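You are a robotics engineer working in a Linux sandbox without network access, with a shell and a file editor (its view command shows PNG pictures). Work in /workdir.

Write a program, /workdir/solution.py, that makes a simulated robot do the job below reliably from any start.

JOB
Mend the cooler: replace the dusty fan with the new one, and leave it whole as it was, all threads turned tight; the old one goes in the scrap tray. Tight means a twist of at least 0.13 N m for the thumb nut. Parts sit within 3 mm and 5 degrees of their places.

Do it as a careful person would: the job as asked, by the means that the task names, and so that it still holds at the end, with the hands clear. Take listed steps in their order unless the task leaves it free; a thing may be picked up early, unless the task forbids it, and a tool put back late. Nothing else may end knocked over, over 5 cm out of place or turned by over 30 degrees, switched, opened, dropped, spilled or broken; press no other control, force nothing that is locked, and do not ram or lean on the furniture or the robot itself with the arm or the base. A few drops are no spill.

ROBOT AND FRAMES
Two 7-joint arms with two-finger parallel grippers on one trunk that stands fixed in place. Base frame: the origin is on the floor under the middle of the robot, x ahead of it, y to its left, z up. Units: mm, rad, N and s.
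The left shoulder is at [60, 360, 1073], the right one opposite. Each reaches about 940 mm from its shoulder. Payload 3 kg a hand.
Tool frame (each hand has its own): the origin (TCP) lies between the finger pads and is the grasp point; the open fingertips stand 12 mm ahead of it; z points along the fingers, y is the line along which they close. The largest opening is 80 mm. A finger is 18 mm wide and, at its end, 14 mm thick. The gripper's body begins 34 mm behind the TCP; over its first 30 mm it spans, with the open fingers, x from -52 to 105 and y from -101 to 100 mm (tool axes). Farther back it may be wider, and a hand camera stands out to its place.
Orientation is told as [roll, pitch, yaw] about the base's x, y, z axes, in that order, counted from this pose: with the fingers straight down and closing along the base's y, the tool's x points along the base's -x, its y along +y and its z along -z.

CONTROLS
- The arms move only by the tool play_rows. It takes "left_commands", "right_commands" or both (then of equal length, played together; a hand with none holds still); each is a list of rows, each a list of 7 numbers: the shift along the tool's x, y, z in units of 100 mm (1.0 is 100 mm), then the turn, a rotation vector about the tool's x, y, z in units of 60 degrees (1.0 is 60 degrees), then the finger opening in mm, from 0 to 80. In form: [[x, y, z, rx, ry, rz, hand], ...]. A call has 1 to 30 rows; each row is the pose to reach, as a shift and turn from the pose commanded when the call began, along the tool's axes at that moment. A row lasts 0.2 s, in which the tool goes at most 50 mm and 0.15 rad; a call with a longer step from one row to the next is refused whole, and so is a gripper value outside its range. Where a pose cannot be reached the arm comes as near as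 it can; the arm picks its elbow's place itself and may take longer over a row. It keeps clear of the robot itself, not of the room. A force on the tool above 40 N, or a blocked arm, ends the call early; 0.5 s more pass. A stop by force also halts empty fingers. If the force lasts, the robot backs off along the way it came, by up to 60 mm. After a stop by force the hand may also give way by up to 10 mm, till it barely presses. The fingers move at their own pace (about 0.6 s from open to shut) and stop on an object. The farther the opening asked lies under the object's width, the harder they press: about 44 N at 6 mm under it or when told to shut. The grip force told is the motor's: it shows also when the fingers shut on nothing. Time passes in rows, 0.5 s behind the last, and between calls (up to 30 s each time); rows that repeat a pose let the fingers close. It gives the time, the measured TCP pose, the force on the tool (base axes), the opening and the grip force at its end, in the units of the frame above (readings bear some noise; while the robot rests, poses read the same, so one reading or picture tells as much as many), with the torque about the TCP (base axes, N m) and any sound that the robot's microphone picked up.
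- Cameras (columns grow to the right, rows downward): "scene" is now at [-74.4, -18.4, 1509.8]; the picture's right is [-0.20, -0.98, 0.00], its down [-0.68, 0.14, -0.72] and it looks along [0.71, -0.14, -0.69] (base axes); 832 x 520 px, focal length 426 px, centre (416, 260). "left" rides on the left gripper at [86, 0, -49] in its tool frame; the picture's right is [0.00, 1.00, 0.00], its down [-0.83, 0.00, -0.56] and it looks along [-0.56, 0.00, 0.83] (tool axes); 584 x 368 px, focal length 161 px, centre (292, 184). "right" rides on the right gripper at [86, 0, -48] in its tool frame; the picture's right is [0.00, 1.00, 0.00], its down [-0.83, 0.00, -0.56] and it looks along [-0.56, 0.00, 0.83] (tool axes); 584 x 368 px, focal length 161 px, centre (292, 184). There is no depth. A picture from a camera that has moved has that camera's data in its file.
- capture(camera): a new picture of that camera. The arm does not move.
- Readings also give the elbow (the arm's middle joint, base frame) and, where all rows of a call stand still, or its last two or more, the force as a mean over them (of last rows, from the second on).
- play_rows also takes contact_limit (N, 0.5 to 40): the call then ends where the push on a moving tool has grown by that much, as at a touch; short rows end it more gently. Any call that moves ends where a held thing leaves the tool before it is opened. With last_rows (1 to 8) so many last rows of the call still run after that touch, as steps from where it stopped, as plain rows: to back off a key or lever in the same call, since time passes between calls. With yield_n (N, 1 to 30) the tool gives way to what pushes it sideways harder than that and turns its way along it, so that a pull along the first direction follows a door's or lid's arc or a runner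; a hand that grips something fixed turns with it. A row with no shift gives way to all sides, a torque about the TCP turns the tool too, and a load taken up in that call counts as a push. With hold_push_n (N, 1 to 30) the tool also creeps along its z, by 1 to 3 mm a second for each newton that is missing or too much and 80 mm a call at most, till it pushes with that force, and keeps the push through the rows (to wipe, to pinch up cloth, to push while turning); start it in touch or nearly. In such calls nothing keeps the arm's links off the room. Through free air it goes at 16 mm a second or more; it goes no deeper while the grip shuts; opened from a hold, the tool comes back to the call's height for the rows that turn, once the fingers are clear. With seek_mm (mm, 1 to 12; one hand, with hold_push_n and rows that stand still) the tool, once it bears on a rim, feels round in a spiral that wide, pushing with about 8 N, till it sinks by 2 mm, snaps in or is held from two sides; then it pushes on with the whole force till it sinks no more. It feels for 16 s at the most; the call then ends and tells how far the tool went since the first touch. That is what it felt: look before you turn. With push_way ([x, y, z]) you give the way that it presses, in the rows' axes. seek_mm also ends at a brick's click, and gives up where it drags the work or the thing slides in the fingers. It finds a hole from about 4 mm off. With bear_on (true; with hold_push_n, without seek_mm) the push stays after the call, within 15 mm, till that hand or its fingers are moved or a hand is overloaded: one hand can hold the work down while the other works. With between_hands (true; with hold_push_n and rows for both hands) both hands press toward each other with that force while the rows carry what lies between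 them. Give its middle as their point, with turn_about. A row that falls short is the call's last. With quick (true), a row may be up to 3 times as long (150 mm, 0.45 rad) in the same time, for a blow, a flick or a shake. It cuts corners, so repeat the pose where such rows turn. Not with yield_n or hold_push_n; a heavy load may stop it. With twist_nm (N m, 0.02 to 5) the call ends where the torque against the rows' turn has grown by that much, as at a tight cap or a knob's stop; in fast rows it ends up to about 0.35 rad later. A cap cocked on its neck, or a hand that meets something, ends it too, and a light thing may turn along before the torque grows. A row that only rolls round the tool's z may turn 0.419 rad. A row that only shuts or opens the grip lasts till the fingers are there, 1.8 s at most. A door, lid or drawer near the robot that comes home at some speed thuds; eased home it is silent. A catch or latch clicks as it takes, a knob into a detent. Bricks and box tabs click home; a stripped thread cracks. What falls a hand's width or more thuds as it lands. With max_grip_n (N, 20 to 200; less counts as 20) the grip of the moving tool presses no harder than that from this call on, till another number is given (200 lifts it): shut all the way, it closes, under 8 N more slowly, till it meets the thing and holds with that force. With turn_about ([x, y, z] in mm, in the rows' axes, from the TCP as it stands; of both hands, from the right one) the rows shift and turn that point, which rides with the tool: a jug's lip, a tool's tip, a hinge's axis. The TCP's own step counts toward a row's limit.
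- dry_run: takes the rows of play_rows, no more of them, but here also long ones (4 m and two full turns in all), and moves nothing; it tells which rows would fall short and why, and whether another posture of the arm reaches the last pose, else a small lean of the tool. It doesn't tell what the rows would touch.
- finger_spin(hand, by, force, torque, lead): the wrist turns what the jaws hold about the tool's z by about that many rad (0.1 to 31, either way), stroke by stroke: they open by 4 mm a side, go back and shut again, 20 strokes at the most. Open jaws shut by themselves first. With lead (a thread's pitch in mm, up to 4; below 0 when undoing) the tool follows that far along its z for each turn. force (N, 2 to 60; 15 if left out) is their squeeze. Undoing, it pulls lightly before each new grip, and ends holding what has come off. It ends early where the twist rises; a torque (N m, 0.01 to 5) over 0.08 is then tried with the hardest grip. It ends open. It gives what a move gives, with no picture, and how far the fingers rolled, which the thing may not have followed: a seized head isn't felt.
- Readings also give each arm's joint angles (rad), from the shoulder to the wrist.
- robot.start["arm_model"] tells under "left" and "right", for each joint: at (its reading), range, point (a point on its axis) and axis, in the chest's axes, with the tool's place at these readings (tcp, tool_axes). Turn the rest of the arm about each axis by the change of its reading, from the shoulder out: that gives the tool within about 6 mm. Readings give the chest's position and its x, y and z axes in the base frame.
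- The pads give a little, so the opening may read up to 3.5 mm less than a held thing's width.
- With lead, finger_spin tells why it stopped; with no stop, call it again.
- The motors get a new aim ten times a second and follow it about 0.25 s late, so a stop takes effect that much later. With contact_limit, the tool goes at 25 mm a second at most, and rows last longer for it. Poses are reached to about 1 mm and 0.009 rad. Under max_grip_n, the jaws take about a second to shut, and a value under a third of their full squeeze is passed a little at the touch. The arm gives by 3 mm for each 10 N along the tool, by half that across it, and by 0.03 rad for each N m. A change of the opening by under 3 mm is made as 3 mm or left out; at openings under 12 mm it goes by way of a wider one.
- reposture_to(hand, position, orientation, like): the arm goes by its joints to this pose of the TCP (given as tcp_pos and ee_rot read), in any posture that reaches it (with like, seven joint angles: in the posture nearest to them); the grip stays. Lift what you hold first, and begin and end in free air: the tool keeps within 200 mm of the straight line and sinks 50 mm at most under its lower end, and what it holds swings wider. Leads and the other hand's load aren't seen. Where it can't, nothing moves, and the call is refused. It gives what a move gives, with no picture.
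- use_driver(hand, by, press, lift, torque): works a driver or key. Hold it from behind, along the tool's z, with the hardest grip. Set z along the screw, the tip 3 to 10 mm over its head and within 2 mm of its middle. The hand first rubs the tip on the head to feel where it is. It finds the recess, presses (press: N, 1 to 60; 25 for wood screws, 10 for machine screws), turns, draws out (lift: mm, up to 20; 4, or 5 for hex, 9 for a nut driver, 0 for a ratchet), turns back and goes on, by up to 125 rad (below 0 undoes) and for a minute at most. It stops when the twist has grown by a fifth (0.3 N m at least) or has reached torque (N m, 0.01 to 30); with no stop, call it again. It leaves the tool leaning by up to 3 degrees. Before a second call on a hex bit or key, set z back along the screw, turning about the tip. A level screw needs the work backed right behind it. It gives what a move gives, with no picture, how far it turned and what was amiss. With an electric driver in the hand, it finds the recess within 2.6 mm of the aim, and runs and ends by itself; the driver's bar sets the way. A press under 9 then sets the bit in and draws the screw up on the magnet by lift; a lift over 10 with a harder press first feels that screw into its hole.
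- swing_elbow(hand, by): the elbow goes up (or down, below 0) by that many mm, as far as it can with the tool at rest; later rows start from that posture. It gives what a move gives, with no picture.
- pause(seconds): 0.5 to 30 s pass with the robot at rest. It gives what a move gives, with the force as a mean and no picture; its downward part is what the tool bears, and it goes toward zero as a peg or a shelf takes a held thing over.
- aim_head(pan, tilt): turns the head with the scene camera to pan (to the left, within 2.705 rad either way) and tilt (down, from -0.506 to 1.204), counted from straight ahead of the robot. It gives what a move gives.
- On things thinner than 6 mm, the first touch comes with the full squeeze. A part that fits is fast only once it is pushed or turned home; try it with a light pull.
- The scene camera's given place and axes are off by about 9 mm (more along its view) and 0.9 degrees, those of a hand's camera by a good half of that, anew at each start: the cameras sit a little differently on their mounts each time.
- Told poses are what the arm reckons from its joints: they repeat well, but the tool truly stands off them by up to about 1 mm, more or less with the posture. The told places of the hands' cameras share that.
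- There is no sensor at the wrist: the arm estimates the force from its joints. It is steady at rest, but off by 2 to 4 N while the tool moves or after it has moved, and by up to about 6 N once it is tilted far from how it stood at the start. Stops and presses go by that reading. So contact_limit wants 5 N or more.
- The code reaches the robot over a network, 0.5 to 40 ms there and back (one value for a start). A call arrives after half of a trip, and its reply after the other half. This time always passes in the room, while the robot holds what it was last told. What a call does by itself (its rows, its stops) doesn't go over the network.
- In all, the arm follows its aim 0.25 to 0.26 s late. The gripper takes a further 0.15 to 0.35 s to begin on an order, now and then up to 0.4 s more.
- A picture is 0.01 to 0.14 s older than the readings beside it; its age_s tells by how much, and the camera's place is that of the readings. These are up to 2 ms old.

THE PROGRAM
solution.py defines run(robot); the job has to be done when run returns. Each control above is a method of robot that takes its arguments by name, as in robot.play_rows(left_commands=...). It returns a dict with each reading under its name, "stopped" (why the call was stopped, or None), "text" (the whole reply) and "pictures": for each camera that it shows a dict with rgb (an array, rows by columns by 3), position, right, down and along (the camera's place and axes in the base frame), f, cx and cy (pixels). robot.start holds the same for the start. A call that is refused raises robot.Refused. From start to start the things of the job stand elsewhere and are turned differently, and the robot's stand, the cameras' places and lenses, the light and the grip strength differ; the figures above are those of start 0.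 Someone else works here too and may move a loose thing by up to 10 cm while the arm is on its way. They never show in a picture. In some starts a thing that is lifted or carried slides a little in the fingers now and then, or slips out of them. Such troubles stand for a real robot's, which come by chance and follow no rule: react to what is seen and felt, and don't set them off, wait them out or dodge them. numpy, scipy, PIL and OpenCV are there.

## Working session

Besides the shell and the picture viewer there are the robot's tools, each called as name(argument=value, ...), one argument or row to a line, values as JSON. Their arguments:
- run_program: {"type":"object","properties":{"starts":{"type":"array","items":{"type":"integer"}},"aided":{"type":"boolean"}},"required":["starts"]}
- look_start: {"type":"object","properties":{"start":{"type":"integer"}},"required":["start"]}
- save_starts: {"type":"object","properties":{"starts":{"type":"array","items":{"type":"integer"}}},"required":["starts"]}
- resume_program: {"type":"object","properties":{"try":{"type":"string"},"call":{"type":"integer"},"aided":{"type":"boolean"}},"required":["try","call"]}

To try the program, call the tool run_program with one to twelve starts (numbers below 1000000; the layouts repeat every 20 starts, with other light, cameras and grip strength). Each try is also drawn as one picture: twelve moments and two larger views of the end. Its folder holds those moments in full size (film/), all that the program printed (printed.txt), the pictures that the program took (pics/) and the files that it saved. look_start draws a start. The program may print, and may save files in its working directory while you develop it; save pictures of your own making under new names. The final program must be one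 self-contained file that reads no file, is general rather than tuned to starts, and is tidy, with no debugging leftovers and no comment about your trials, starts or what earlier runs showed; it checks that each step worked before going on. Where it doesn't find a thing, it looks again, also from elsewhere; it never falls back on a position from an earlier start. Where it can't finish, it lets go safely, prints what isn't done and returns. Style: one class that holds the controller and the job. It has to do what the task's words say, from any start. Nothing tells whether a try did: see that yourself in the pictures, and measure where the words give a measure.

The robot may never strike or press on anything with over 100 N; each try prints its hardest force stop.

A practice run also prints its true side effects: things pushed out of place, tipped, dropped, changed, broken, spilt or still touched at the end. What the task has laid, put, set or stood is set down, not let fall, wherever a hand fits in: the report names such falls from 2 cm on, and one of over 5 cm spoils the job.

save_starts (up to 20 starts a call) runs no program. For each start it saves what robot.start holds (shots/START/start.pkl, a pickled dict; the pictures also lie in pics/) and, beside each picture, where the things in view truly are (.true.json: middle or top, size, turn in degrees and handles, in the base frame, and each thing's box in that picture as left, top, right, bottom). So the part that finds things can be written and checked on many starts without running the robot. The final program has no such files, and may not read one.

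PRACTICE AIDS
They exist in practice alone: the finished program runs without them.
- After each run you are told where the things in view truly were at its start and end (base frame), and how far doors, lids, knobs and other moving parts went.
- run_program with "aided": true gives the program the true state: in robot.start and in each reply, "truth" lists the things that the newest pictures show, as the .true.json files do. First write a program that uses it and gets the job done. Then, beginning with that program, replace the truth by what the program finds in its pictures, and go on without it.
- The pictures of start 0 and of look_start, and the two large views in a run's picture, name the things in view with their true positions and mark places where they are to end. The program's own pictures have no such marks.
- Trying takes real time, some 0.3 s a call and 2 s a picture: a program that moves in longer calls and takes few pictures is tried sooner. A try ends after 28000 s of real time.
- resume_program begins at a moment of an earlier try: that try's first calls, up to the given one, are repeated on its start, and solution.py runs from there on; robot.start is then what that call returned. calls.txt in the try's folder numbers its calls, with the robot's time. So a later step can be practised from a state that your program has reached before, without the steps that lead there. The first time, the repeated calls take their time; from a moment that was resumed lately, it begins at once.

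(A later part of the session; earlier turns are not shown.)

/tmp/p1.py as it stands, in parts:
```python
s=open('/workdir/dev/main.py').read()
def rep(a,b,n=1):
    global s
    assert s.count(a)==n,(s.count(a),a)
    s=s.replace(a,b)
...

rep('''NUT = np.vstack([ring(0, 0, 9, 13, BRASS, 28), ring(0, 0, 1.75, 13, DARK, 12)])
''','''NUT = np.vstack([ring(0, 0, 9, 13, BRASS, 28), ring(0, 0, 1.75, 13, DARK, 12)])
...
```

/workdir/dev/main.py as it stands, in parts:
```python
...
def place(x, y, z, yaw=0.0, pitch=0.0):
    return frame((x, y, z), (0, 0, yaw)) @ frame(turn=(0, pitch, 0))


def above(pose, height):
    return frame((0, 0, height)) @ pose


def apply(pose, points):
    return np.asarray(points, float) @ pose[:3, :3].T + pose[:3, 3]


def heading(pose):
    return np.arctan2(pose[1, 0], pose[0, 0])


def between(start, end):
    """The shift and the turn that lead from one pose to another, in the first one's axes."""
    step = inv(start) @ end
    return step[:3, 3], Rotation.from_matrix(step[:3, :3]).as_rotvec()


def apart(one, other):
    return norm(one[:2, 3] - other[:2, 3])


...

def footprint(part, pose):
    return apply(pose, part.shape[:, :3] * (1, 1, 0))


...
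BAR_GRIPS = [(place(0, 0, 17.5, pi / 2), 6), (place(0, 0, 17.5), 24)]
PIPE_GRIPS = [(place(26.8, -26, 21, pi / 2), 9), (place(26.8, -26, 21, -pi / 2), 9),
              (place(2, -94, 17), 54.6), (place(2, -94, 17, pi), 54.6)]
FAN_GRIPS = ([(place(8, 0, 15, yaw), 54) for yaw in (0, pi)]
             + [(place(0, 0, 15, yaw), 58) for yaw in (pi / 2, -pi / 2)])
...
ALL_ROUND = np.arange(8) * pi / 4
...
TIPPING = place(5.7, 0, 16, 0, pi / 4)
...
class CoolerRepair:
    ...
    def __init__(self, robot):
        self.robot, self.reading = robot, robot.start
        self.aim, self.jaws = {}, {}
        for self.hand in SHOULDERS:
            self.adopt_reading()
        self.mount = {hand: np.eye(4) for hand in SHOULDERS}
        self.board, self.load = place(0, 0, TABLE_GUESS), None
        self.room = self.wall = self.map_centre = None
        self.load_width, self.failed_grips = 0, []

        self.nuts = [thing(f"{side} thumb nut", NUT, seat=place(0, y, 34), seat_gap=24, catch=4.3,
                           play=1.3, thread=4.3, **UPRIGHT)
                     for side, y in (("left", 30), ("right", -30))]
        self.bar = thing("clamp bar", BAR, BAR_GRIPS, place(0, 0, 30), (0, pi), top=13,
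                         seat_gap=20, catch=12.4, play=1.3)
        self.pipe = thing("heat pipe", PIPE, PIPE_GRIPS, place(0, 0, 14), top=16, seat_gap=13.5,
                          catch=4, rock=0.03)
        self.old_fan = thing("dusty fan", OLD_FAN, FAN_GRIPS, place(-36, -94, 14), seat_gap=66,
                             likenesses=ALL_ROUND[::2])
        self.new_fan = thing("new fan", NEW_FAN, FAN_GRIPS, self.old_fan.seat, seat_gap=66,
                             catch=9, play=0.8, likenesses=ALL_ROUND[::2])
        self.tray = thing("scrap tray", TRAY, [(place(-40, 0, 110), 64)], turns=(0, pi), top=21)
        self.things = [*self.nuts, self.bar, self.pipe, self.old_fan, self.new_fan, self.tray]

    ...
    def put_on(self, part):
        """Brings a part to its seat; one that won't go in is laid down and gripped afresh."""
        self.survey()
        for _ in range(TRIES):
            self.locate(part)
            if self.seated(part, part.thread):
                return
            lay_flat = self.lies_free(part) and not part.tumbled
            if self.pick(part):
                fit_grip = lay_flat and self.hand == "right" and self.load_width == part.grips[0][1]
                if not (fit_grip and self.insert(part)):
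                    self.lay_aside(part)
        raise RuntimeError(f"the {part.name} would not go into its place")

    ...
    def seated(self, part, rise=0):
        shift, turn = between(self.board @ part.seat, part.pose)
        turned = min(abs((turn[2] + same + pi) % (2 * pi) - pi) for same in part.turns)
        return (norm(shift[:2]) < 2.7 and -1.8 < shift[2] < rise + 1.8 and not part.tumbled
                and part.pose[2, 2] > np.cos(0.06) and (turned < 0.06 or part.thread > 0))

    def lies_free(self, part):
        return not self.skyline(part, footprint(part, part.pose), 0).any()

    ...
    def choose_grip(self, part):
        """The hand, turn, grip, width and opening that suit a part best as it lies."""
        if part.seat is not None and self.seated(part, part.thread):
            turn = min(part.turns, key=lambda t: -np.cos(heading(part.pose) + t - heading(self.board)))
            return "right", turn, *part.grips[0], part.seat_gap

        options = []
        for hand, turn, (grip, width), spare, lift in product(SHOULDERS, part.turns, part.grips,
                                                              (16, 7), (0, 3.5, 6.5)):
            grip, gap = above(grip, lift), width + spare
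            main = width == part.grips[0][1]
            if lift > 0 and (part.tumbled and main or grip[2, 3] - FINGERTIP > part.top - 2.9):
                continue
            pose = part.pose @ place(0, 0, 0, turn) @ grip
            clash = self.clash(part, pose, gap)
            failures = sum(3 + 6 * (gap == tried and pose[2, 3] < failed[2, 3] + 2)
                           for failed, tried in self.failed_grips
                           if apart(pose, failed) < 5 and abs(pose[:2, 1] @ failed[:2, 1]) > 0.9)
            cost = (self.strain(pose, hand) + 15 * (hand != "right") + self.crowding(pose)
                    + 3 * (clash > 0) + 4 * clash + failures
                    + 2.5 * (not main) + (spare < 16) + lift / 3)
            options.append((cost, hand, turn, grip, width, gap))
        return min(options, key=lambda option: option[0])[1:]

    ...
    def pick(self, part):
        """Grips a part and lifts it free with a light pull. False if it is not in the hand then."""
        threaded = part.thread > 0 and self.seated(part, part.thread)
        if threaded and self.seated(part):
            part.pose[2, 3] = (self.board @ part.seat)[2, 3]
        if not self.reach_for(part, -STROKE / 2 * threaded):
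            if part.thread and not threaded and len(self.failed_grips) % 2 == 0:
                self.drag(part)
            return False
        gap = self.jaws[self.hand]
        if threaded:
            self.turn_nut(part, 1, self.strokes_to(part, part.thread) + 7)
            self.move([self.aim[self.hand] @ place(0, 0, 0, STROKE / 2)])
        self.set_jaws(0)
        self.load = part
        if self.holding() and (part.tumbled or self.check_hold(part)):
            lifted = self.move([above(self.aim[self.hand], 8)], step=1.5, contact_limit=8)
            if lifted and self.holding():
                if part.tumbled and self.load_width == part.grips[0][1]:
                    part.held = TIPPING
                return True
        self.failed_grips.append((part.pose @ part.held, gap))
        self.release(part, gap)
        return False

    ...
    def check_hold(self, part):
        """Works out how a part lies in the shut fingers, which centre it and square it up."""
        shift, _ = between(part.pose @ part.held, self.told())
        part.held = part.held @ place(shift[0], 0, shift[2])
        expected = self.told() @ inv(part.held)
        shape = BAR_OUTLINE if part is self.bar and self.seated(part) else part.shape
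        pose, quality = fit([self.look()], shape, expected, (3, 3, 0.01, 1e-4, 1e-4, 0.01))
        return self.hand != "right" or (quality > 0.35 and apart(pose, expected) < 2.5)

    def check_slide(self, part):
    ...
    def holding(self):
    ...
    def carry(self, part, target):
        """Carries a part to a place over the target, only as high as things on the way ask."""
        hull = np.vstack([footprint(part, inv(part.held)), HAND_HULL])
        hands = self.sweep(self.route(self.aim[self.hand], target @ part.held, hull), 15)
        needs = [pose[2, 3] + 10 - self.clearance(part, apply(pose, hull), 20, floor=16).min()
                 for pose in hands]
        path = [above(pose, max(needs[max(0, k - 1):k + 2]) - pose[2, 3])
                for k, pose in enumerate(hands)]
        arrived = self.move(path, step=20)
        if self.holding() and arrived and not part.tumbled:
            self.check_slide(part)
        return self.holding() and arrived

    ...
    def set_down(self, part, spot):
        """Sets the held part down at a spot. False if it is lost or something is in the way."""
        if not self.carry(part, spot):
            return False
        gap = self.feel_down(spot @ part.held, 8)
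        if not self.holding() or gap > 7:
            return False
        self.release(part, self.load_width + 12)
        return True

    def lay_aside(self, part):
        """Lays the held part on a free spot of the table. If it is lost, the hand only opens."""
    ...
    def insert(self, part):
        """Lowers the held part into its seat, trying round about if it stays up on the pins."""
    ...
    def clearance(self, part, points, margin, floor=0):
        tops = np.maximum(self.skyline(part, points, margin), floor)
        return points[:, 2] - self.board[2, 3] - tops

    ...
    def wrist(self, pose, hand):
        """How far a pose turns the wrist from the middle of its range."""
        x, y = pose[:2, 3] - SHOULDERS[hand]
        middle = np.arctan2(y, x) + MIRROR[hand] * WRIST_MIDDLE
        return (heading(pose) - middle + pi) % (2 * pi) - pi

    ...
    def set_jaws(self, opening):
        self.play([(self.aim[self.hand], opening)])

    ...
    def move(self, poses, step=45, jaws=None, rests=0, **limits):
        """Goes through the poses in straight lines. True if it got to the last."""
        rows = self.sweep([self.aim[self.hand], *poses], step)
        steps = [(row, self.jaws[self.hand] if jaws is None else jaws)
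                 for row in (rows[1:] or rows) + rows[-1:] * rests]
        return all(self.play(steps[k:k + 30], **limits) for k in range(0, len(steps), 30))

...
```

```bash
cd /workdir; sed -n 800,1200p dev/main.py
```

```text
            pose = sought.pose @ place(0, 0, 0, turn) @ grip
            pose = place(*pose[:3, 3], heading(pose) if hand == "right" else 0)
            views = [self.look_from(pose @ place(50, 0, 55), max(gap, 50)),
                     self.look_from(above(pose, 30), max(gap, 50))]
            pose, quality = self.measure(sought, sought.shape, sought.pose, views)
            if sought.thread:
                pose, quality = self.examine_nut(sought, pose, quality, views)
            if quality > GOOD_FIT:
                shifted, sought.pose = apart(pose, sought.pose) > 8, pose
                if not shifted or hand != "right":
                    return
            else:
                ruled_out += [sought.pose] * (attempt > 0)
                self.hunt(sought, views[0], ruled_out)
        raise RuntimeError(f"the {sought.name} could not be measured")

    def measure(self, sought, shape, near, views):
        """Fits a thing near a pose: level if that is borne out, else leaning."""
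        edges, level = shape, place(*near[:3, 3], heading(near))
        spread = [5, 5, 2, sought.rock, sought.rock, 1e-4 if sought.thread else 0.1]
        if sought is self.bar and self.seated(sought):
            # The studs fill the bar's holes, and without these its height can't be told.
            edges, spread[2], level[2, 3] = BAR_OUTLINE, 0.01, (self.board @ sought.seat)[2, 3]
        yaws = self.yaws(sought, heading(level), 0.3)
        found = search(views[0], edges, level[:3, 3], 12, yaws, 1, 1)[0]
        starts = [level] + [found @ place(0, 0, 0, turn) for turn in sought.likenesses]
        pose, quality = best_fit(views, edges, starts, spread)
        if quality < SURE_FIT:
            leaning, leaning_quality = fit_leaning(views, shape, found, spread[5])
            if leaning_quality > max(SURE_FIT, quality + 0.08):
                return leaning, leaning_quality
        return pose, quality

    def examine_nut(self, nut, pose, quality, views):
        """Unless a nut clearly stands upright, looks from overhead too and tells how it lies."""
        fits, twin = [(pose, quality, UPRIGHT)], self.twin(nut).pose
        on_stud = apart(pose, self.board @ nut.seat) < 3
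        if quality < (GOOD_FIT if on_stud else 0.85) or apart(pose, twin) < 8:
            middle = brass_middle(views, above(nut.pose, 8)[:3, 3])
            near = place(*middle - (0, 0, 7), heading(self.aim["right"]))
            if apart(near, nut.pose) < 25 and -6 < self.height(near) < 45:
                steep = [self.look_from(near @ place(86, 0, 65), 50), views[0]]
                lying = search(steep[0], LYING_NUT, middle - (0, 0, 9), 8,
                               np.arange(56) * pi / 28, 0.7, 1)
                leaning = [place(*middle, yaw, lean) @ place(0, 0, -8)
                           for yaw, lean in product(ALL_ROUND, (0.3, 0.6))]
                fits += [(*self.measure(nut, NUT, near, views), UPRIGHT),
                         (*self.measure(nut, UPENDED_NUT, near, views), UPENDED)]
                for shape, poses, posture, rock in ((LYING_NUT, lying, LYING, 0.002),
                                                    (NUT, leaning, UPRIGHT, 0.15)):
                    pose, quality = best_fit(steep, shape, poses, (5, 5, 5, rock, rock, 0.1))
                    fits.append((pose, 0.85 * quality, posture))
        pose, quality, posture = max((result for result in fits if apart(result[0], twin) >= 8),
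                                     key=lambda result: result[1], default=(pose, 0, UPRIGHT))
        if pose[2, 2] < np.cos(0.17):
            away = np.arctan2(-pose[1, 2], -pose[0, 2])
            pose, posture = place(*apply(pose, (0, 0, 8)) - (0, 0, 9), away), LEANING
        if quality > GOOD_FIT:
            vars(nut).update(posture)
        return pose, quality

    def hunt(self, sought, view, ruled_out=()):
        """Looks for a thing in a picture, then from one lookout after the other."""
        near, span = (self.board, 330) if sought.pose is None else (sought.pose, 130)
        lookouts = sorted((self.board @ place(*spot) for spot in LOOKOUTS),
                          key=lambda pose: apart(pose, near))
        best = (None, 0)
        for count, lookout in enumerate([None] + lookouts):
            if lookout is not None:
                view, near, span = self.look_from(lookout), lookout, 200
            finds = (self.spot_nuts(sought, view) if sought.thread
                     else self.spot_edges(sought, view, near, span))
            best = max([best] + [find for find in finds
                                 if all(apart(find[0], other) > 12 for other in ruled_out)],
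                       key=lambda find: find[1])
            if best[1] > max(0.75 - 0.05 * count, 0.55):
                sought.pose = best[0]
                return
        raise RuntimeError(f"the {sought.name} is not in sight")

    def spot_edges(self, sought, view, near, span):
        """Where a thing may lie in a view, on the table or on the board, and how well it fits."""
        for z in (0, 14, 26):
            for pose in search(view, sought.shape, (*near[:2, 3], self.board[2, 3] + z), span,
                               self.yaws(sought, 0, pi), max(1.5, span / 130), 3):
                yield fit([view], sought.shape, pose, (5, 5, 0.1, 0.002, 0.002, 0.1))

    def spot_nuts(self, nut, view):
        """Where brass of a nut's size lies in a view, other than at the second nut."""
        twin = above(self.twin(nut).pose, 7)[:3, 3]
        for outline in brass_patches(view):
            slope = np.r_[(outline.mean(0) - view.centre) / view.focal, 1]
            ray, eye = view.camera[:3, :3] @ slope / norm(slope), view.camera[:3, 3]
            distance = (self.board[2, 3] + 9 - eye[2]) / min(ray[2], -0.1)
            area = cv2.contourArea(outline) * (distance / view.focal) ** 2 / norm(slope) ** 3
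            pose = place(*(eye + distance * ray)[:2], self.board[2, 3])
            if (120 < area < 600 and norm(np.cross(twin - eye, ray)) > 10
                    and self.crowding(pose, [(0, 0, 0)]) < 15):
                yield pose, 1 - apart(pose, nut.pose) / 800

    def twin(self, nut):
        return next(other for other in self.nuts if other is not nut)

    def yaws(self, sought, middle, half):
        if sought.thread:
            return [heading(self.board)]
        half = min(half, pi / len(sought.turns))
        return middle + np.linspace(-half, half, 2 * int(half / 0.11) + 1)

    # ---------------------------------------------------------------------------------- the table

    def survey(self):
        """Maps how much bare table lies round each place, and where big things rise behind."""
        view = self.look_from(self.board @ place(-60, 0, 260), 14)
        self.map_centre, self.failed_grips = self.board[:2, 3], []
        image, mask = plan_view(view, self.map_centre, self.board[2, 3], MAP_CELLS, MAP_CELL)
        tones = cv2.GaussianBlur(tone(image), (0, 0), 1)
        brightness = tones.mean(2)
        border = apply(self.board, box(-120, 60, -170, 100, 0, DARK)[:, :3])
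        table = np.median(tones[self.cells(border)], 0)
        hue = norm(tones - brightness[..., None] - table + table.mean(), axis=2)
        plain = (mask > 0) & (hue < 0.12) & (norm(np.gradient(brightness), axis=0) < 0.035)
        _, labels = cv2.connectedComponents(cv2.erode(plain.astype(np.uint8), np.ones((3, 3))))
        sizes = np.bincount(labels[self.cells(border)], minlength=labels.max() + 1)
        bare = (labels > 0) & (sizes[labels] > 10)
        self.room = cv2.distanceTransform(bare.astype(np.uint8), cv2.DIST_L2, 5) * MAP_CELL
        big = cv2.morphologyEx((~bare).astype(np.uint8), cv2.MORPH_OPEN, np.ones((15, 15)))
        big[:MAP_CELLS + int(70 / MAP_CELL)] = 0
        _, labels = cv2.connectedComponents(big)
        big *= np.isin(labels, labels[-1])
        big = cv2.dilate(big, np.ones((1, 9)))
        rows = np.where(big.any(0), big.argmax(0), 3 * MAP_CELLS)
        self.wall = self.map_centre[0] + (rows - MAP_CELLS) * MAP_CELL
        return view

    def cells(self, points):
        index = np.round((points[..., :2] - self.map_centre) / MAP_CELL).astype(int) + MAP_CELLS
        return tuple(np.moveaxis(np.clip(index, 0, 2 * MAP_CELLS), -1, 0))

    def height(self, pose):
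        return pose[2, 3] - self.board[2, 3]

    def crowding(self, pose, hull=HAND_HULL):
        """How far the gripper's body would reach into a leaflet, which leans back as it rises."""
        if self.wall is None:
            return 0
        points = apply(pose, hull)
        depths = points[:, 0] - self.wall[self.cells(points)[1]]
        return max(0, (depths - 0.35 * (points[:, 2] - self.board[2, 3])).max())

    def skyline(self, part, points, margin):
        """The height of the known things near each of the points, leaving out one part."""
        blocks = [(self.board, *fixture) for fixture in FIXTURES]
        blocks += [(other.pose, other.shape[:, :2].min(0), other.shape[:, :2].max(0),
                    self.height(other.pose) + other.top)
                   for other in self.things if other is not part and other.pose is not None]
        tops = np.zeros(len(points))
        for origin, low, high, top in blocks:
            local = apply(inv(origin), points)[:, :2]
            near = ((local + margin > low) & (local - margin < high)).all(1)
            tops = np.maximum(tops, near * top)
        return tops

    def clearance(self, part, points, margin, floor=0):
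        tops = np.maximum(self.skyline(part, points, margin), floor)
        return points[:, 2] - self.board[2, 3] - tops

    def clash(self, part, pose, opening):
        """How deep the hand at a pose would stand in known things other than the part."""
        tips, body = (np.clip(-self.clearance(part, apply(pose, points), 1), 0, 10)
                      for points in (fingertips(opening), HAND_HULL))
        return tips.mean() + body.max()

    def clear_of_things(self, pose, opening):
        """A hand's pose, raised as far as its fingers and body need to pass over what is known."""
        points = apply(pose, np.vstack([fingertips(opening), HAND_HULL]))
        return above(pose, max(0, 4 - self.clearance(None, points, 6).min()))

    def free_spot(self, part, tried):
        """A nearby place on the bare table with room for the held part and the hand."""
        now = self.told() @ inv(part.held)
        yaw = pi / 2 - heading(part.held) if part.tumbled else heading(now)
        level = place(0, 0, self.board[2, 3], yaw)
        hull = apply(level @ part.held, np.vstack([fingertips(self.load_width + 6), HAND_HULL]))
        outline = np.vstack([footprint(part, level)[::3], hull[hull[:, 2] < level[2, 3] + 25]])
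        steps = np.arange(-400, 401, 10)
        spots = np.stack(np.meshgrid(steps, steps), -1).reshape(-1, 2) + self.map_centre
        room = self.room[self.cells(spots[:, None] + outline[:, :2])].min(1)
        reach = norm(spots + (level @ part.held)[:2, 3] - SHOULDERS["right"], axis=1)
        cost = (norm(spots - now[:2, 3], axis=1) - 6 * np.minimum(room, 22 + 20 * part.tumbled)
                + 3 * np.maximum(0, abs(reach - 530) - 180))
        for k in np.argsort(cost):
            spot = frame((*spots[k], 0)) @ level
            hand = spot @ part.held
            if (room[k] > 6 and self.strain(hand) < 10 and reach[k] < REACH[1] - 20
                    and hand[1, 3] > SHOULDERS["right"][1] + 30 and self.crowding(hand) == 0
                    and not self.skyline(part, footprint(part, spot), 15).any()
                    and self.clearance(part, apply(hand, HAND_HULL), 25).min() > 5
                    and all(apart(spot, other) > 50 for other in tried)):
                return spot
        raise RuntimeError(f"the table has no room for the {part.name}")

    # ------------------------------------------------------------------------------------- motion

    def told(self):
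        turn = Rotation.from_euler("xyz", self.reading[self.hand + "_ee_rot"])
        return frame(self.reading[self.hand + "_tcp_pos"], turn.as_rotvec())

    def adopt_reading(self):
        self.aim[self.hand] = self.told()
        self.jaws[self.hand] = min(80, self.reading[self.hand + "_width"])

    def wrist(self, pose, hand):
        """How far a pose turns the wrist from the middle of its range."""
        x, y = pose[:2, 3] - SHOULDERS[hand]
        middle = np.arctan2(y, x) + MIRROR[hand] * WRIST_MIDDLE
        return (heading(pose) - middle + pi) % (2 * pi) - pi

    def strain(self, pose, hand=None):
        """How awkward a pose is for an arm: 10 and more where it is out of reach."""
        hand = hand or self.hand
        wrist = abs(self.wrist(pose, hand))
        beyond = max(overreach(pose, hand), 100 * (wrist - WRIST_RANGE))
        return 0.3 * wrist + (20 + beyond if beyond > 0 else 0)

    def spell(self, pose):
        """A pose as x, y, z, yaw and pitch, with the yaw unwound as the wrist will have it."""
        x, y = pose[:2, 3] - SHOULDERS[self.hand]
        yaw = np.arctan2(y, x) + MIRROR[self.hand] * WRIST_MIDDLE + self.wrist(pose, self.hand)
        return np.array([*pose[:3, 3], yaw, -np.arcsin(pose[2, 0])])

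    def play(self, steps, **limits):
        """Plays (pose, opening) steps as one call. True if it ran to its end."""
        start, rows = self.aim[self.hand] @ DOWN, []
        for pose, jaws in steps:
            shift, turn = between(start, pose @ DOWN)
            rows.append([*shift / 100, *turn * 3 / pi, jaws])
        rows = np.round(rows, 3)
        self.reading = self.robot.play_rows(**{self.hand + "_commands": rows.tolist()}, **limits)
        aim = start @ frame(rows[-1, :3] * 100, rows[-1, 3:6] * pi / 3) @ DOWN
        if self.reading["stopped"]:
            aim[2, 3] = self.told()[2, 3]
        shift, turn = between(aim, self.told())
        arrived = norm(shift) < 3 and norm(turn) < 0.05
        self.aim[self.hand], self.jaws[self.hand] = aim if arrived else self.told(), rows[-1, 6]
        return arrived and not self.reading["stopped"]

    def set_jaws(self, opening):
        self.play([(self.aim[self.hand], opening)])

    def sweep(self, corners, step):
        """Poses a step or a short turn apart, on straight lines through the corners."""
        rows = [self.spell(corners[0])]
        for end in map(self.spell, corners[1:]):
            way = end - rows[-1]
            count = int(np.ceil(max(norm(way[:3]) / step, norm(way[3:]) / 0.13) - 1e-3))
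            rows += list(np.linspace(rows[-1], end, count + 1)[1:])
        return [place(*row) for row in rows]

    def route(self, start, end, hull=HAND_HULL):
        """The corners of a way between two poses, drawn back where it would brush a leaflet."""
        routes = []
        for back in range(0, 200, 20):
            limit = max(start[0, 3], end[0, 3]) - back
            bends = [frame((min(0, limit - pose[0, 3]), 0, 0)) @ pose for pose in (start, end)]
            depths = [self.crowding(pose, hull) for pose in self.sweep([start, *bends, end], 15)]
            routes.append((max(depths), back, [start, *bends, end]))
            if max(depths) <= max(depths[0], depths[-1]):
                break
        return min(routes)[2]

    def move(self, poses, step=45, jaws=None, rests=0, **limits):
        """Goes through the poses in straight lines. True if it got to the last."""
        rows = self.sweep([self.aim[self.hand], *poses], step)
        steps = [(row, self.jaws[self.hand] if jaws is None else jaws)
                 for row in (rows[1:] or rows) + rows[-1:] * rests]
        return all(self.play(steps[k:k + 30], **limits) for k in range(0, len(steps), 30))

    def travel(self, pose, jaws):
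        """Takes the empty hand to a pose by way of a safe height, and lets it come to rest."""
        for safe in (70, 130):
            start = self.aim[self.hand]
            if safe > 70 or apart(start, pose) > 8 or np.cos(heading(start) - heading(pose)) < 0.7:
                ends = [above(end, max(0, safe - self.height(end))) for end in (start, pose)]
                if not self.move(self.route(*ends), jaws=jaws) and self.reading["stopped"]:
                    continue
                self.raise_elbow()
            if self.move([pose], jaws=jaws, rests=2) or not self.reading["stopped"]:
                return
        raise RuntimeError("the arm met something on its way")

    def raise_elbow(self):
        """Sets the elbow upright again where turns of the wrist have made it lean aside."""
        pose, joints = self.aim[self.hand], self.reading[self.hand + "_joint angles"]
        x, y = pose[:2, 3] - SHOULDERS[self.hand]
        elbow = np.subtract(self.reading[self.hand + "_elbow"][:2], SHOULDERS[self.hand])
        if abs(elbow @ (-y, x)) > 25 * np.hypot(x, y):
            bearing, yaw = MIRROR[self.hand] * np.array([np.arctan2(y, x), self.spell(pose)[3]])
            upright = [bearing, joints[1], 0, joints[3], 0, joints[5], bearing - yaw]
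            with suppress(self.robot.Refused):
                self.reading = self.robot.reposture_to(
                    hand=self.hand, position=pose[:3, 3].tolist(), like=list(map(float, upright)),
                    orientation=Rotation.from_matrix(pose[:3, :3]).as_euler("xyz").tolist())

    def settle(self, pose):
        """Goes to a pose in free air and takes out the arm's small lag."""
        for _ in range(3):
            self.move([pose], step=10)
            shift, turn = between(self.aim[self.hand], self.told())
            if norm(shift) < 0.35 and norm(turn) < 0.004:
                return
            self.aim[self.hand] = self.aim[self.hand] @ frame(0.7 * shift, 0.7 * turn)
        self.move([pose], step=10)

    def rest(self):
        now = self.aim[self.hand]
        self.move([above(now, max(0, 150 - self.height(now)))])
        self.travel(place(*RESTS[self.hand]), 80)

    def change_to(self, hand):
        if hand != self.hand:
            self.rest()
            self.hand = hand


def run(robot):
    CoolerRepair(robot).run()
```

```bash
cd /workdir; cat dev/hook.py; cat dev/mk.sh; cat dev/test_drop.py; cat dev/lg.sh; cat dev/ld.py; cat dev/off.py; cat /tmp/a8.py
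```

```text
# ---- dev hook
import pickle as _pk, time as _tm, traceback as _tb
_LOG = open('log.txt', 'w'); _PICS = []; _D = [0]; _T = {}
np.set_printoptions(suppress=True, precision=2, linewidth=220)
def _p(*a): print('  ' * _D[0], *a, file=_LOG, flush=True)
def _rel(s, T):
    sh, tu = between(s.board, T); return '(%.1f %.1f %.1f | %.1f %.1f %.1f)' % (*sh, *np.degrees(Rotation.from_rotvec(tu).as_euler('xyz')))
def _fmt(s, a):
    if isinstance(a, SimpleNamespace): return getattr(a, 'name', 'view')
    if isinstance(a, np.ndarray) and a.shape == (4, 4): return _rel(s, a)
    if isinstance(a, (float, np.floating)): return '%.2f' % a
    if isinstance(a, tuple): return ' '.join(_fmt(s, x) for x in a)
    if isinstance(a, list): return '[%d]' % len(a)
    return str(a)
def _truth(s, part):
    key = part.name.replace('left ', '').replace('right ', '')
    return [(np.round(np.array(t['centre']) - s.board[:3, 3], 1).tolist(), t['yaw'] + 90, t['tilt']) for t in _T.get('t', []) if key in t['name'] and 'centre' in t]
def _wrap(name, post=None):
    f = getattr(CoolerRepair, name)
    def g(s, *a, **k):
        _p('>', name, *[_fmt(s, x) for x in a], 't=%.0f' % s.reading['time_s']); _D[0] += 1
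        try: r = f(s, *a, **k)
        finally: _D[0] -= 1
        if r is not None or post: _p('<', name, _fmt(s, r) if r is not None else '', post(s, *a) if post else '')
        return r
    setattr(CoolerRepair, name, g)
for _n in 'take_off scrap put_on screw_on inspect withdraw pick set_down lay_aside insert tighten turn_nut free_spot'.split(): _wrap(_n)
_wrap('find_board', lambda s: (s.board[:3, 3], heading(s.board)))
_wrap('calibrate', lambda s: (s.board[:3, 3], round(heading(s.board), 4), s.mount['right'][:3, 3], between(np.eye(4), s.mount['right'])[1] * 100))
_wrap('locate', lambda s, p: (_rel(s, p.pose), _truth(s, p)))
_wrap('hunt', lambda s, p, *v: (_rel(s, p.pose), _truth(s, p)))
_wrap('reach_for', lambda s, p, *a: (s.hand, _rel(s, s.told())))
_wrap('check_hold', lambda s, p: (s.reading[s.hand + '_width'], s.reading[s.hand + '_finger_force'], _rel(s, s.told() @ inv(p.held))))
_wrap('examine_nut', lambda s, p, *a: ('up' if not p.tumbled else 'lying' if p.grips is LYING['grips'] else 'leaning' if len(p.turns) == 1 else 'upended'))
_wrap('drag', lambda s, p: '!! dragged')
_wrap('check_slide', lambda s, p: 'held z %.1f' % p.held[2, 3])
_route0 = CoolerRepair.route
def _route(s, a, b, *h):
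    r = _route0(s, a, b, *h); back = max(a[0, 3] - r[1][0, 3], b[0, 3] - r[2][0, 3]); d = max(s.crowding(p, *h) for p in s.sweep(r, 15))
    if back > 0 or d > 0: _p('!! route back %.0f depth %.0f' % (back, d), _rel(s, a), _rel(s, b))
    return r
CoolerRepair.route = _route
_wrap('feel_down', lambda s, *a: (_rel(s, s.told()), s.reading[s.hand + '_wrist_force'], s.reading[s.hand + '_width']))
_fit0 = fit; _S = [None]
def fit(views, shape, pose, spread):
    r = _fit0(views, shape, pose, spread)
    if _S[0]: _p('fit', [getattr(v, 'n', -1) for v in views], _rel(_S[0], r[0]), 'q %.2f' % r[1], 'lying' if shape is LYING_NUT else 'upended' if shape is UPENDED_NUT else '')
    return r
_look0 = CoolerRepair.look
def _look(s):
    v = _look0(s); v.n = len(_PICS)
    _PICS.append(dict(rgb=v.rgb.astype('u1'), mask=np.packbits(v.mask), camera=v.camera, focal=v.focal, centre=v.centre, told=s.told(), hand=s.hand, mount=s.mount[s.hand], board=s.board, width=s.reading[s.hand + '_width'], truth=_T.get('t'), poses={t.name: t.pose for t in s.things}, time=s.reading['time_s']))
    return v
CoolerRepair.look = _look
def _lean(o, hand):
    sh = np.array(SHOULDERS[hand]); x, y = np.array(o[hand + '_tcp_pos'][:2]) - sh
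    return round((o[hand + '_elbow'][:2] - sh) @ (-y, x) / np.hypot(x, y)), o[hand + '_elbow'][1]
class _Robot:
    def __init__(s, r): s._r = r; s.start = r.start; s.Refused = r.Refused; s.n = 0
    def __getattr__(s, name):
        f = getattr(s._r, name)
        def g(**k):
            o = f(**k); s.n += 1; t = o.get('truth')
            if t: _T['t'] = t if isinstance(t, list) else t['things']
            if name == 'reposture_to': _p('swing', _lean(s.last, k['hand']), '->', _lean(o, k['hand']), o['stopped'], 'tcp moved', np.round(np.array(o[k['hand'] + '_tcp_pos']) - s.last[k['hand'] + '_tcp_pos'], 1), 'dt %.1f' % (o['time_s'] - s.last['time_s']))
            if 'right_elbow' in o: s.last = o; _T['ey'] = min(_T.get('ey', 0), o['right_elbow'][1])
            if name == 'finger_spin': _p('spin', k['torque'], o['stopped'], o['right_ee_rot'], o['right_width'], [l[:90] for l in o['text'].split('\n') if 'roll' in l])
            elif o.get('stopped') and not ('contact_limit' in k and 'as much as was asked' in o['stopped']): _p('!! call', s.n, o['stopped'][:200])
            snd = [l for l in o['text'].split('\n') if 'sound' in l.lower() or 'heard' in l.lower() or 'thud' in l.lower()]
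            if snd: _p('!! sound', s.n, snd)
            return o
        return g
_play0 = CoolerRepair.play
def _play(s, steps, **k):
    r = _play0(s, steps, **k)
    if not r and not s.reading['stopped']: _p('!! short', s.robot.n, _rel(s, steps[-1][0]), _rel(s, s.told()), s.reading[s.hand + '_joint angles'])
    return r
CoolerRepair.play = _play
_DROP = {}; _RNG = np.random.default_rng(int(_tm.time() * 1000) % 2**31); _move0 = CoolerRepair.move; _carry0 = CoolerRepair.carry; _C = [None]
def _carry(s, part, target):
    key = (part.name, s.height(target) > 10)
    _C[0] = INJECT and _DROP.get(key, 0) < 1 and key
    try: return _carry0(s, part, target)
    finally: _C[0] = None
def _move(s, poses, step=45, **k):
    if not _C[0] or len(poses) < 5: return _move0(s, poses, step, **k)
    key, _C[0] = _C[0], None; _DROP[key] = _DROP.get(key, 0) + 1; play = s.play
    def cut(steps, **k):
        n = int(_RNG.integers(2, max(3, len(steps) - 2))); steps = [(p, j if i < n else s.load_width + 8) for i, (p, j) in enumerate(steps[:n + 2])]
        play(steps); s.reading[s.hand + '_width'] = 0; _p('!! DROP', key, _rel(s, steps[n][0] @ inv(s.load.held))); s.robot.capture(camera='right'); _p('   truth', _truth(s, s.load)); return False
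    s.play = cut
    try: return _move0(s, poses, step, **k)
    finally: del s.play
CoolerRepair.move = _move; CoolerRepair.carry = _carry
def run(robot):
    c = CoolerRepair(_Robot(robot)); _S[0] = c; t0 = _tm.process_time()
    try: TEST(c) if 'TEST' in globals() else c.run()
    except Exception: _p(_tb.format_exc()); print(_tb.format_exc()[-120:])
    _p('END t', c.reading['time_s'], 'cpu', _tm.process_time() - t0, 'calls', c.robot.n, 'pics', len(_PICS), 'elbow y', _T.get('ey'))
    _pk.dump(_PICS, open('views.pkl', 'wb'))
#!/bin/bash
cd /workdir; (cat dev/main.py; echo "INJECT = ${1:-0}"; cat dev/hook.py; [ -n "$2" ] && cat dev/$2.py) > solution.py; python -c "import ast;ast.parse(open('/workdir/solution.py').read())"

def drop_over_board(c, part, target):
    """carry along the real path and open the jaws somewhere over the board"""
    move = c.move
    def cut(poses, step=45, **k):
        del c.move
        rows = c.sweep([c.aim[c.hand], *poses], step)[1:]
        over = [i for i, p in enumerate(rows) if i > 0 and c.skyline(part, footprint(part, p @ inv(part.held)), 0).mean() > 7]
        n = int(_RNG.choice(over)) if over else len(rows) // 2
        steps = [(p, 0 if i < n - 1 else c.load_width + 6) for i, p in enumerate(rows[:n + 2])]
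        for k in range(0, len(steps), 30): c.play(steps[k:k + 30])
        c.set_jaws(c.load_width + 6)
        c.reading[c.hand + '_width'] = -9; c.aim[c.hand] = c.told()
        _p('!! DROP', part.name, _rel(c, rows[n] @ inv(part.held))); return False
    c.move = cut
    c.carry(part, target)

def series(c, part, n):
    for k in range(n):
        c.survey()
        for _ in range(6):
            c.locate(part)
            if c.pick(part):
                if part.tumbled: c.lay_aside(part)
                else: break
        else: raise RuntimeError('no pick')
        free = c.lies_free(part)
        drop_over_board(c, part, c.board @ part.seat if free else c.board @ place(-170, -40, 0))
        c.look_from(c.board @ place(-20, -40, 150)); t = _truth(c, part); _p('!! LANDED', part.name, t)
        if t and t[0][2] > 25:
            x, y, _ = t[0][0]
            for yaw in (0, pi / 2, pi):
                _p('   extra', c.look_from(c.board @ place(x, y, 0, yaw) @ place(30, 0, 100)).n)

def TEST(c):
    c.get_bearings()
    for nut in c.nuts: c.take_off(nut)
    for part, n in ((c.bar, 4), (c.pipe, 4), (c.old_fan, 3)):
        try:
            series(c, part, n); c.take_off(part)
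        except RuntimeError as e: _p('!! FAIL', e); c.load = None
    c.withdraw()
#!/bin/bash
# condensed log
grep -vE "^ *(fit |> locate|> reach_for|> check_hold|> feel_down|> free_spot|> turn_nut|> pick|< pick True|swing|> set_down|< set_down True|spin|< check_hold True|< reach_for True|< free_spot)" /workdir/runs/$1/log.txt | sed 's/^ *//' | cut -c1-${2:-170}
import sys,re
for run in sys.argv[1:]:
    print('==',run); out=''; on=False
    for l in open(f'/workdir/runs/{run}/log.txt'):
        l=l.strip().replace('np.float64','')
        if l.startswith('!! DROP'): print(out) if on else 0; out=l[8:].split('|')[0].replace('clamp ','').replace('heat ','').replace('dusty ','')+') '; on=True
        elif l.startswith('!! LANDED'):
            t=re.search(r'\(\[(\S+), (\S+), (\S+)\], (\S+), (\S+?)\)',l); out+='-> (%.0f %.0f %.0f yaw %.0f TILT %.0f) '%tuple(map(float,t.groups())) if t else '-> ? '
        elif l.startswith('extra'): out+='#'+l.split()[1]+' '
        elif l.startswith('!! short') or l.startswith('!! route') or 'left the tool' in l or 'sound' in l: pass
        elif l.startswith('!!'): out+=l[:(70 if 'call' in l or 'FAIL' in l else 22)]+'; '
        elif l.startswith('< hunt'): out+='H '
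        elif l.startswith('< drag'): out+='DRAG '
        elif l.startswith('< examine') and 'nut' not in l: out+='E'+l.split(')')[-1]+' '
        elif l.startswith('< locate'): out+='L '
        elif l.startswith('< pick True'): out+='P '
        elif 'False' in l: out+=l.split()[1][:5]+'F '
        elif 'Error' in l: out+=l
    print(out)
import sys,pickle; sys.path.insert(0,'/workdir/dev')
from main import *
import main
from mont import mont,bright
np.set_printoptions(suppress=True,precision=2,linewidth=200)
def views(run):
    out=[]
    for p in pickle.load(open(f'/workdir/runs/{run}/views.pkl','rb')):
        v=SimpleNamespace(**p); v.rgb=v.rgb.astype('f4'); v.mask=np.unpackbits(v.mask).reshape(v.rgb.shape[:2]); out.append(v)
    return out
def rel(B,T):
    sh,tu=between(B,T); return '(%.2f %.2f %.2f | %.1f %.1f %.1f)'%(*sh,*np.degrees(Rotation.from_rotvec(tu).as_euler('xyz')))
def overlay(view,S,pose,size=420,pad=10):
    e=trace(view,S,pose,2); uv=project(view,apply(pose,e.points)); c=(uv.min(0)+uv.max(0))/2; h=(uv.max(0)-uv.min(0)).max()/2+pad; z=size/2/h
    M=np.array([[z,0,size/2-z*c[0]],[0,z,size/2-z*c[1]]]); im=(view.rgb/255)**.75*255*(.75+.25*view.mask[...,None]); im=cv2.warpAffine(im.astype('u1'),M,(size,size),flags=cv2.INTER_CUBIC)
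    for q,p,a in zip(uv,e.pixels,e.across):
        col=(0,0,255) if norm(a)==0 else (0,255,0) if norm(q-p)<.8 else (255,0,255)
        cv2.circle(im,tuple((M@[*q,1]).round().astype(int).tolist()),1,col,-1)
    cv2.putText(im,'%.2f'%e.quality,(4,14),0,.5,(255,255,0),1); return im
class Fake:
    """replays old shots"""
    Refused=KeyError
    def __init__(s): s.start=pickle.load(open('/workdir/shots/1/start.pkl','rb'))
    def capture(s,camera): return {'pictures':{camera:s.p}}
def old(c,p):
    c.robot.p=p; c.reading=dict(c.reading); c.reading['right_tcp_pos']=p['tcp'][0]; c.reading['right_ee_rot']=Rotation.from_matrix(p['tcp'][1]@DOWN[:3,:3]).as_euler('xyz'); c.reading['right_width']=p.get('width',30); return c.look()
import re,glob
def locates(run):
    """(name, views, pose) for each locate of a run that ended"""
    V=views(run); out=[]; name=None
    for l in open(f'/workdir/runs/{run}/log.txt'):
        m=re.search(r'> locate (.*) t=',l)
        if m: name=m[1].replace('left ','').replace('right ','')
        m=re.search(r'fit \[(\d+), (\d+)\]',l)
        if m: ids=[int(m[1]),int(m[2])]
        m=re.search(r"< locate  \('\((.*?)\)'",l)
        if m:
            x=[float(a) for a in m[1].replace('|','').split()]; B=V[ids[0]].board
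            out.append(SimpleNamespace(run=run,name=name,ids=ids,views=[V[i] for i in ids],x=x,B=B,pose=B@frame(x[:3],Rotation.from_euler('xyz',x[3:],degrees=True).as_rotvec())))
    return out
def offsets(L,S,groups,reach=2):
    """mean outward offset (mm) and z offset of groups of points"""
    from scipy.optimize import least_squares
    rows=[]
    for l in L:
        for v in l.views:
            e=trace(v,S,l.pose,reach); n=np.c_[S[:,3:5],np.zeros(len(S))]
            d=lambda D: ((project(v,apply(l.pose,e.points+D))-project(v,apply(l.pose,e.points)))*e.across).sum(1)
            rows.append(np.c_[d(n),d(np.array([0,0,1.])),-misfit(v,e,l.pose),norm(e.across,axis=1)])
    R=np.array(rows)
    for name,g in groups:
        r=R[:,g].reshape(-1,4); k=r[:,3]>0
        if k.sum()<4: print('   ',name,'none'); continue
        r=r[k]; x=least_squares(lambda x:np.r_[r[:,:2]@x-r[:,2],x[1]*.3],[0,0],loss='cauchy',f_scale=.3).x; x1=least_squares(lambda x:r[:,0]*x-r[:,2],[0],loss='cauchy',f_scale=.3).x
        print('   ',name,'found %.2f w %.2f out %.2f | out %.2f z %.2f res %.2f'%(k.mean(),r[:,3].mean(),x1[0],*x,np.median(abs(r[:,:2]@x-r[:,2])/r[:,3])))
import sys,time; sys.path.insert(0,'/workdir/dev')
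from off import *
BAR_B=[((-6.1,-37.5,0),(6.1,37.5,4)),((-3,-12,4),(3,12,13))]
PIPE_B=[((-15.2,-15.2,2.5),(15.2,15.2,12)),((-12,-12,12),(12,12,16)),((-13.4,-121.3,0),(7,-66.7,13)),((-3,-124,13),(6.6,-60,16)),((6.6,-60,13),(22.3,-44,16)),((22.3,-44,13),(31.5,-12,16))]
def rolled(blocks, roll, tint):
    bounds = [np.sort(apply(place(0, 0, 0, 0, roll), block), 0) for block in blocks]
    edges = np.vstack([box(*b[:, :2].T.ravel(), b[1, 2], tint, b[1, 2] - b[0, 2]) for b in bounds])
    beyond = edges[:, :2] + 1.5*edges[:, 3:5]
    return edges[~np.any([((beyond > b[0, :2]) & (beyond < b[1, :2])).all(1) for b in bounds], 0)]
if __name__=='__main__':
  ims=[]
  for run,n,m,key in (('029_start1',30,31,'bar'),('029_start10',30,31,'bar'),('029_start11',37,38,'bar'),('029_start14',30,31,'bar'),('029_start7',47,48,'bar'),('028_start17',40,36,'pipe')):
    V=views(run); t=[t for t in V[n].truth if key in t['name']][0]; B=V[n].board; c=np.array(t['centre']); print(run,c-B[:3,3],t['yaw']+90,t['tilt'])
    for a,b in ((n,m),(m,n))+(((n+2,m),) if key=='bar' else ()):
        t0=time.time(); finds=[]
        for roll in ((pi/2,) if key=='bar' else (pi/2,-pi/2)):
            S=rolled(BAR_B if key=='bar' else PIPE_B,roll,STEEL if key=='bar' else COPPER)
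            for z in (8,22) if key=='bar' else (15,30):
                for p in search(V[a],S,(c[0]+20,c[1]+30,B[2,3]+z),110,np.arange(57)*2*pi/57,1.5,2):
                    p,q=fit([V[a]],S,p,(5,5,.1,.1,.3,.1)); finds.append((q,p,roll,S))
        finds.sort(key=lambda f:-f[0])
        q,p,roll,S=finds[0]; p2,q2=fit_leaning([V[a],V[b]],S,p,.1); T=p2@place(0,0,0,0,roll); mid=apply(T,(0,0,6.5) if key=='bar' else (8.3,-53.2,8))
        print('  ',a,[(round(f[0],2),int(norm(apply(f[1],f[3][:,:3]).mean(0)[:2]-c[:2]))) for f in finds[:5]],'-> q %.2f'%q2,'err',mid-c,'tilt %.0f'%np.degrees(np.arccos(T[2,2])),'%.1fs'%(time.time()-t0))
        if a==n: ims+=[overlay(V[a],S,p2,260),overlay(V[b],S,p2,260)]
  mont(ims[::2]+ims[1::2],6,'/workdir/v/ts.png')
```

```bash
cd /workdir; cp dev/main.py dev/main_029.py; cat > /tmp/p30.py <<'EOF'
exec(open('/tmp/p1.py').read().split("rep('''NUT =")[0])
rep('''PIPE_GRIPS = [(place(26.8, -26, 21, pi / 2), 9), (place(26.8, -26, 21, -pi / 2), 9),
              (place(2, -94, 17), 54.6), (place(2, -94, 17, pi), 54.6)]
''','''PIPE_GRIPS = ([(place(26.8, -26, 21, pi / 2), 9)]
              + [(place(0, 0, 14.5, yaw), 30.4) for yaw in (0, pi)]
              + [(place(-3.2, y, 14.5, yaw), 20.4) for y in (-78, -110) for yaw in (pi / 2, -pi / 2)])
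''')
rep('''def between(start, end):''','''def unrolled(pose):
    return place(*pose[:3, 3], heading(pose), -np.arcsin(pose[2, 0]))


def between(start, end):''')
rep('''        self.load_width, self.failed_grips = 0, []
''','''        self.load_width, self.true_hold, self.failed_grips = 0, False, []
''')
rep('''            lay_flat = self.lies_free(part) and not part.tumbled
            if self.pick(part):
                fit_grip = lay_flat and self.hand == "right" and self.load_width == part.grips[0][1]
                if not (fit_grip and self.insert(part)):
                    self.lay_aside(part)
''','''            if self.pick(part) and not (self.true_hold and self.insert(part)):
                self.lay_aside(part)
''')
rep('''        return (norm(shift[:2]) < 2.7 and -1.8 < shift[2] < rise + 1.8 and not part.tumbled
                and part.pose[2, 2] > np.cos(0.06) and (turned < 0.06 or part.thread > 0))
''','''        return (norm(shift[:2]) < 2.7 and -1.8 < shift[2] < rise + 1.8 and is_level(part)
                and (turned < 0.06 or part.thread > 0))
''')
rep('''def footprint(part, pose):''','''def is_level(part):
    return not part.tumbled and part.pose[2, 2] > np.cos(0.06)


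def footprint(part, pose):''')
rep('''            pose = part.pose @ place(0, 0, 0, turn) @ grip
            clash = self.clash(part, pose, gap)
''','''            pose = part.pose @ place(0, 0, 0, turn) @ grip
            askew, pose = abs(pose[2, 1]), unrolled(pose)
            clash = self.clash(part, pose, gap)
''')
rep('''                    + 3 * (clash > 0) + 4 * clash + failures
''','''                    + 3 * (clash > 0) + 4 * clash + failures + 4 * askew
''')
rep('''        self.set_jaws(0)
        self.load = part
        if self.holding() and (part.tumbled or self.check_hold(part)):
            lifted = self.move([above(self.aim[self.hand], 8)], step=1.5, contact_limit=8)
            if lifted and self.holding():
                if part.tumbled and self.load_width == part.grips[0][1]:
                    part.held = TIPPING
''','''        self.set_jaws(0)
        self.load, main = part, self.load_width == part.grips[0][1]
        self.true_hold = main and self.hand == "right" and (
            self.seated(part, part.thread) or is_level(part) and self.lies_free(part))
        if self.holding() and (not self.true_hold or self.check_hold(part)):
            lifted = self.move([above(self.aim[self.hand], 8)], step=1.5, contact_limit=8)
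            if lifted and self.holding():
                if part.tumbled and main:
                    part.held = TIPPING
''')
rep('''        return self.hand != "right" or (quality > 0.35 and apart(pose, expected) < 2.5)
''','''        return quality > 0.35 and apart(pose, expected) < 2.5
''')
rep('''        needs = [pose[2, 3] + 10 - self.clearance(part, apply(pose, hull), 20, floor=16).min()
''','''        spare = 10 if self.true_hold or part.tumbled else 20
        needs = [pose[2, 3] + spare - self.clearance(part, apply(pose, hull), 20, floor=16).min()
''')
rep('''        if self.holding() and arrived and not part.tumbled:
''','''        if self.holding() and arrived and self.true_hold:
''')
rep('''        if not self.holding() or gap > 7:
''','''        if not self.holding() or gap > (7 if self.true_hold else 14):
''')
rep('''        yaw = pi / 2 - heading(part.held) if part.tumbled else heading(now)
        level = place(0, 0, self.board[2, 3], yaw)
''','''        yaws = [pi / 2 - heading(part.held)] if part.tumbled else heading(now) + ALL_ROUND
        level = place(0, 0, self.board[2, 3], min(yaws, key=lambda yaw: max(
            1.9, abs(self.wrist(place(*now[:3, 3], yaw) @ part.held, self.hand)),
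            abs(self.wrist(place(*now[:3, 3], yaw) @ part.grips[0][0], "right")))))
''')
open('/workdir/dev/main.py','w').write(s)
EOF
python /tmp/p30.py; sed -i 's/for part, n in ((c.bar, 4), (c.pipe, 4), (c.old_fan, 3)):/c.take_off(c.bar)\n    for part, n in ((c.pipe, 6), (c.old_fan, 4)):/' dev/test_drop.py; tail -12 dev/test_drop.py; dev/mk.sh 0; cat dev/mont.py
```

```text
            for yaw in (0, pi / 2, pi):
                _p('   extra', c.look_from(c.board @ place(x, y, 0, yaw) @ place(30, 0, 100)).n)

def TEST(c):
    c.get_bearings()
    for nut in c.nuts: c.take_off(nut)
    c.take_off(c.bar)
    for part, n in ((c.pipe, 6), (c.old_fan, 4)):
        try:
            series(c, part, n); c.take_off(part)
        except RuntimeError as e: _p('!! FAIL', e); c.load = None
    c.withdraw()
import sys,pickle,numpy as np,cv2
from PIL import Image
def mont(ims,cols,out,scale=1):
    ims=[cv2.resize(np.ascontiguousarray(i),None,fx=scale,fy=scale,interpolation=cv2.INTER_CUBIC) for i in ims]
    h=max(i.shape[0] for i in ims); w=max(i.shape[1] for i in ims)
    rows=-(-len(ims)//cols); W=np.zeros((rows*h,cols*w,3),np.uint8)
    for k,i in enumerate(ims):
        if i.ndim==2: i=np.dstack([i]*3)
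        W[k//cols*h:k//cols*h+i.shape[0],k%cols*w:k%cols*w+i.shape[1]]=i
    Image.fromarray(W).save(out)
def ortho(p,z,x0,x1,y0,y1,res=0.25):
    xs=np.arange(x1,x0,-res); ys=np.arange(y1,y0,-res)
    X,Y=np.meshgrid(xs,ys,indexing='ij'); P=np.stack([X,Y,np.full_like(X,z)],-1)-p['position']
    d=P@p['along']; u=p['cx']+p['f']*(P@p['right'])/d; v=p['cy']+p['f']*(P@p['down'])/d
    return cv2.remap(p['rgb'],(u-.5).astype('f4'),(v-.5).astype('f4'),cv2.INTER_CUBIC)
def grid(im,x0,x1,y0,y1,res,step=10):
    im=im.copy()
    for x in range(int(np.ceil(x0/step))*step,int(x1)+1,step):
        r=int(round((x1-x)/res)); 
        if 0<=r<im.shape[0]: im[r,::4]=(0,255,0); cv2.putText(im,str(x),(2,r-2),0,0.4,(255,255,0),1)
    for y in range(int(np.ceil(y0/step))*step,int(y1)+1,step):
        c=int(round((y1-y)/res)); 
        if 0<=c<im.shape[1]: im[::4,c]=(0,255,0); cv2.putText(im,str(y),(c+1,10),0,0.35,(255,255,0),1)
    return im
def bright(im,g=0.7):
    im=im.astype('f4'); m=im.reshape(-1,3).mean(0); im=im*(m.mean()/m)**0.7
    return (255*np.clip(im/255,0,1)**g).astype('u1')
```

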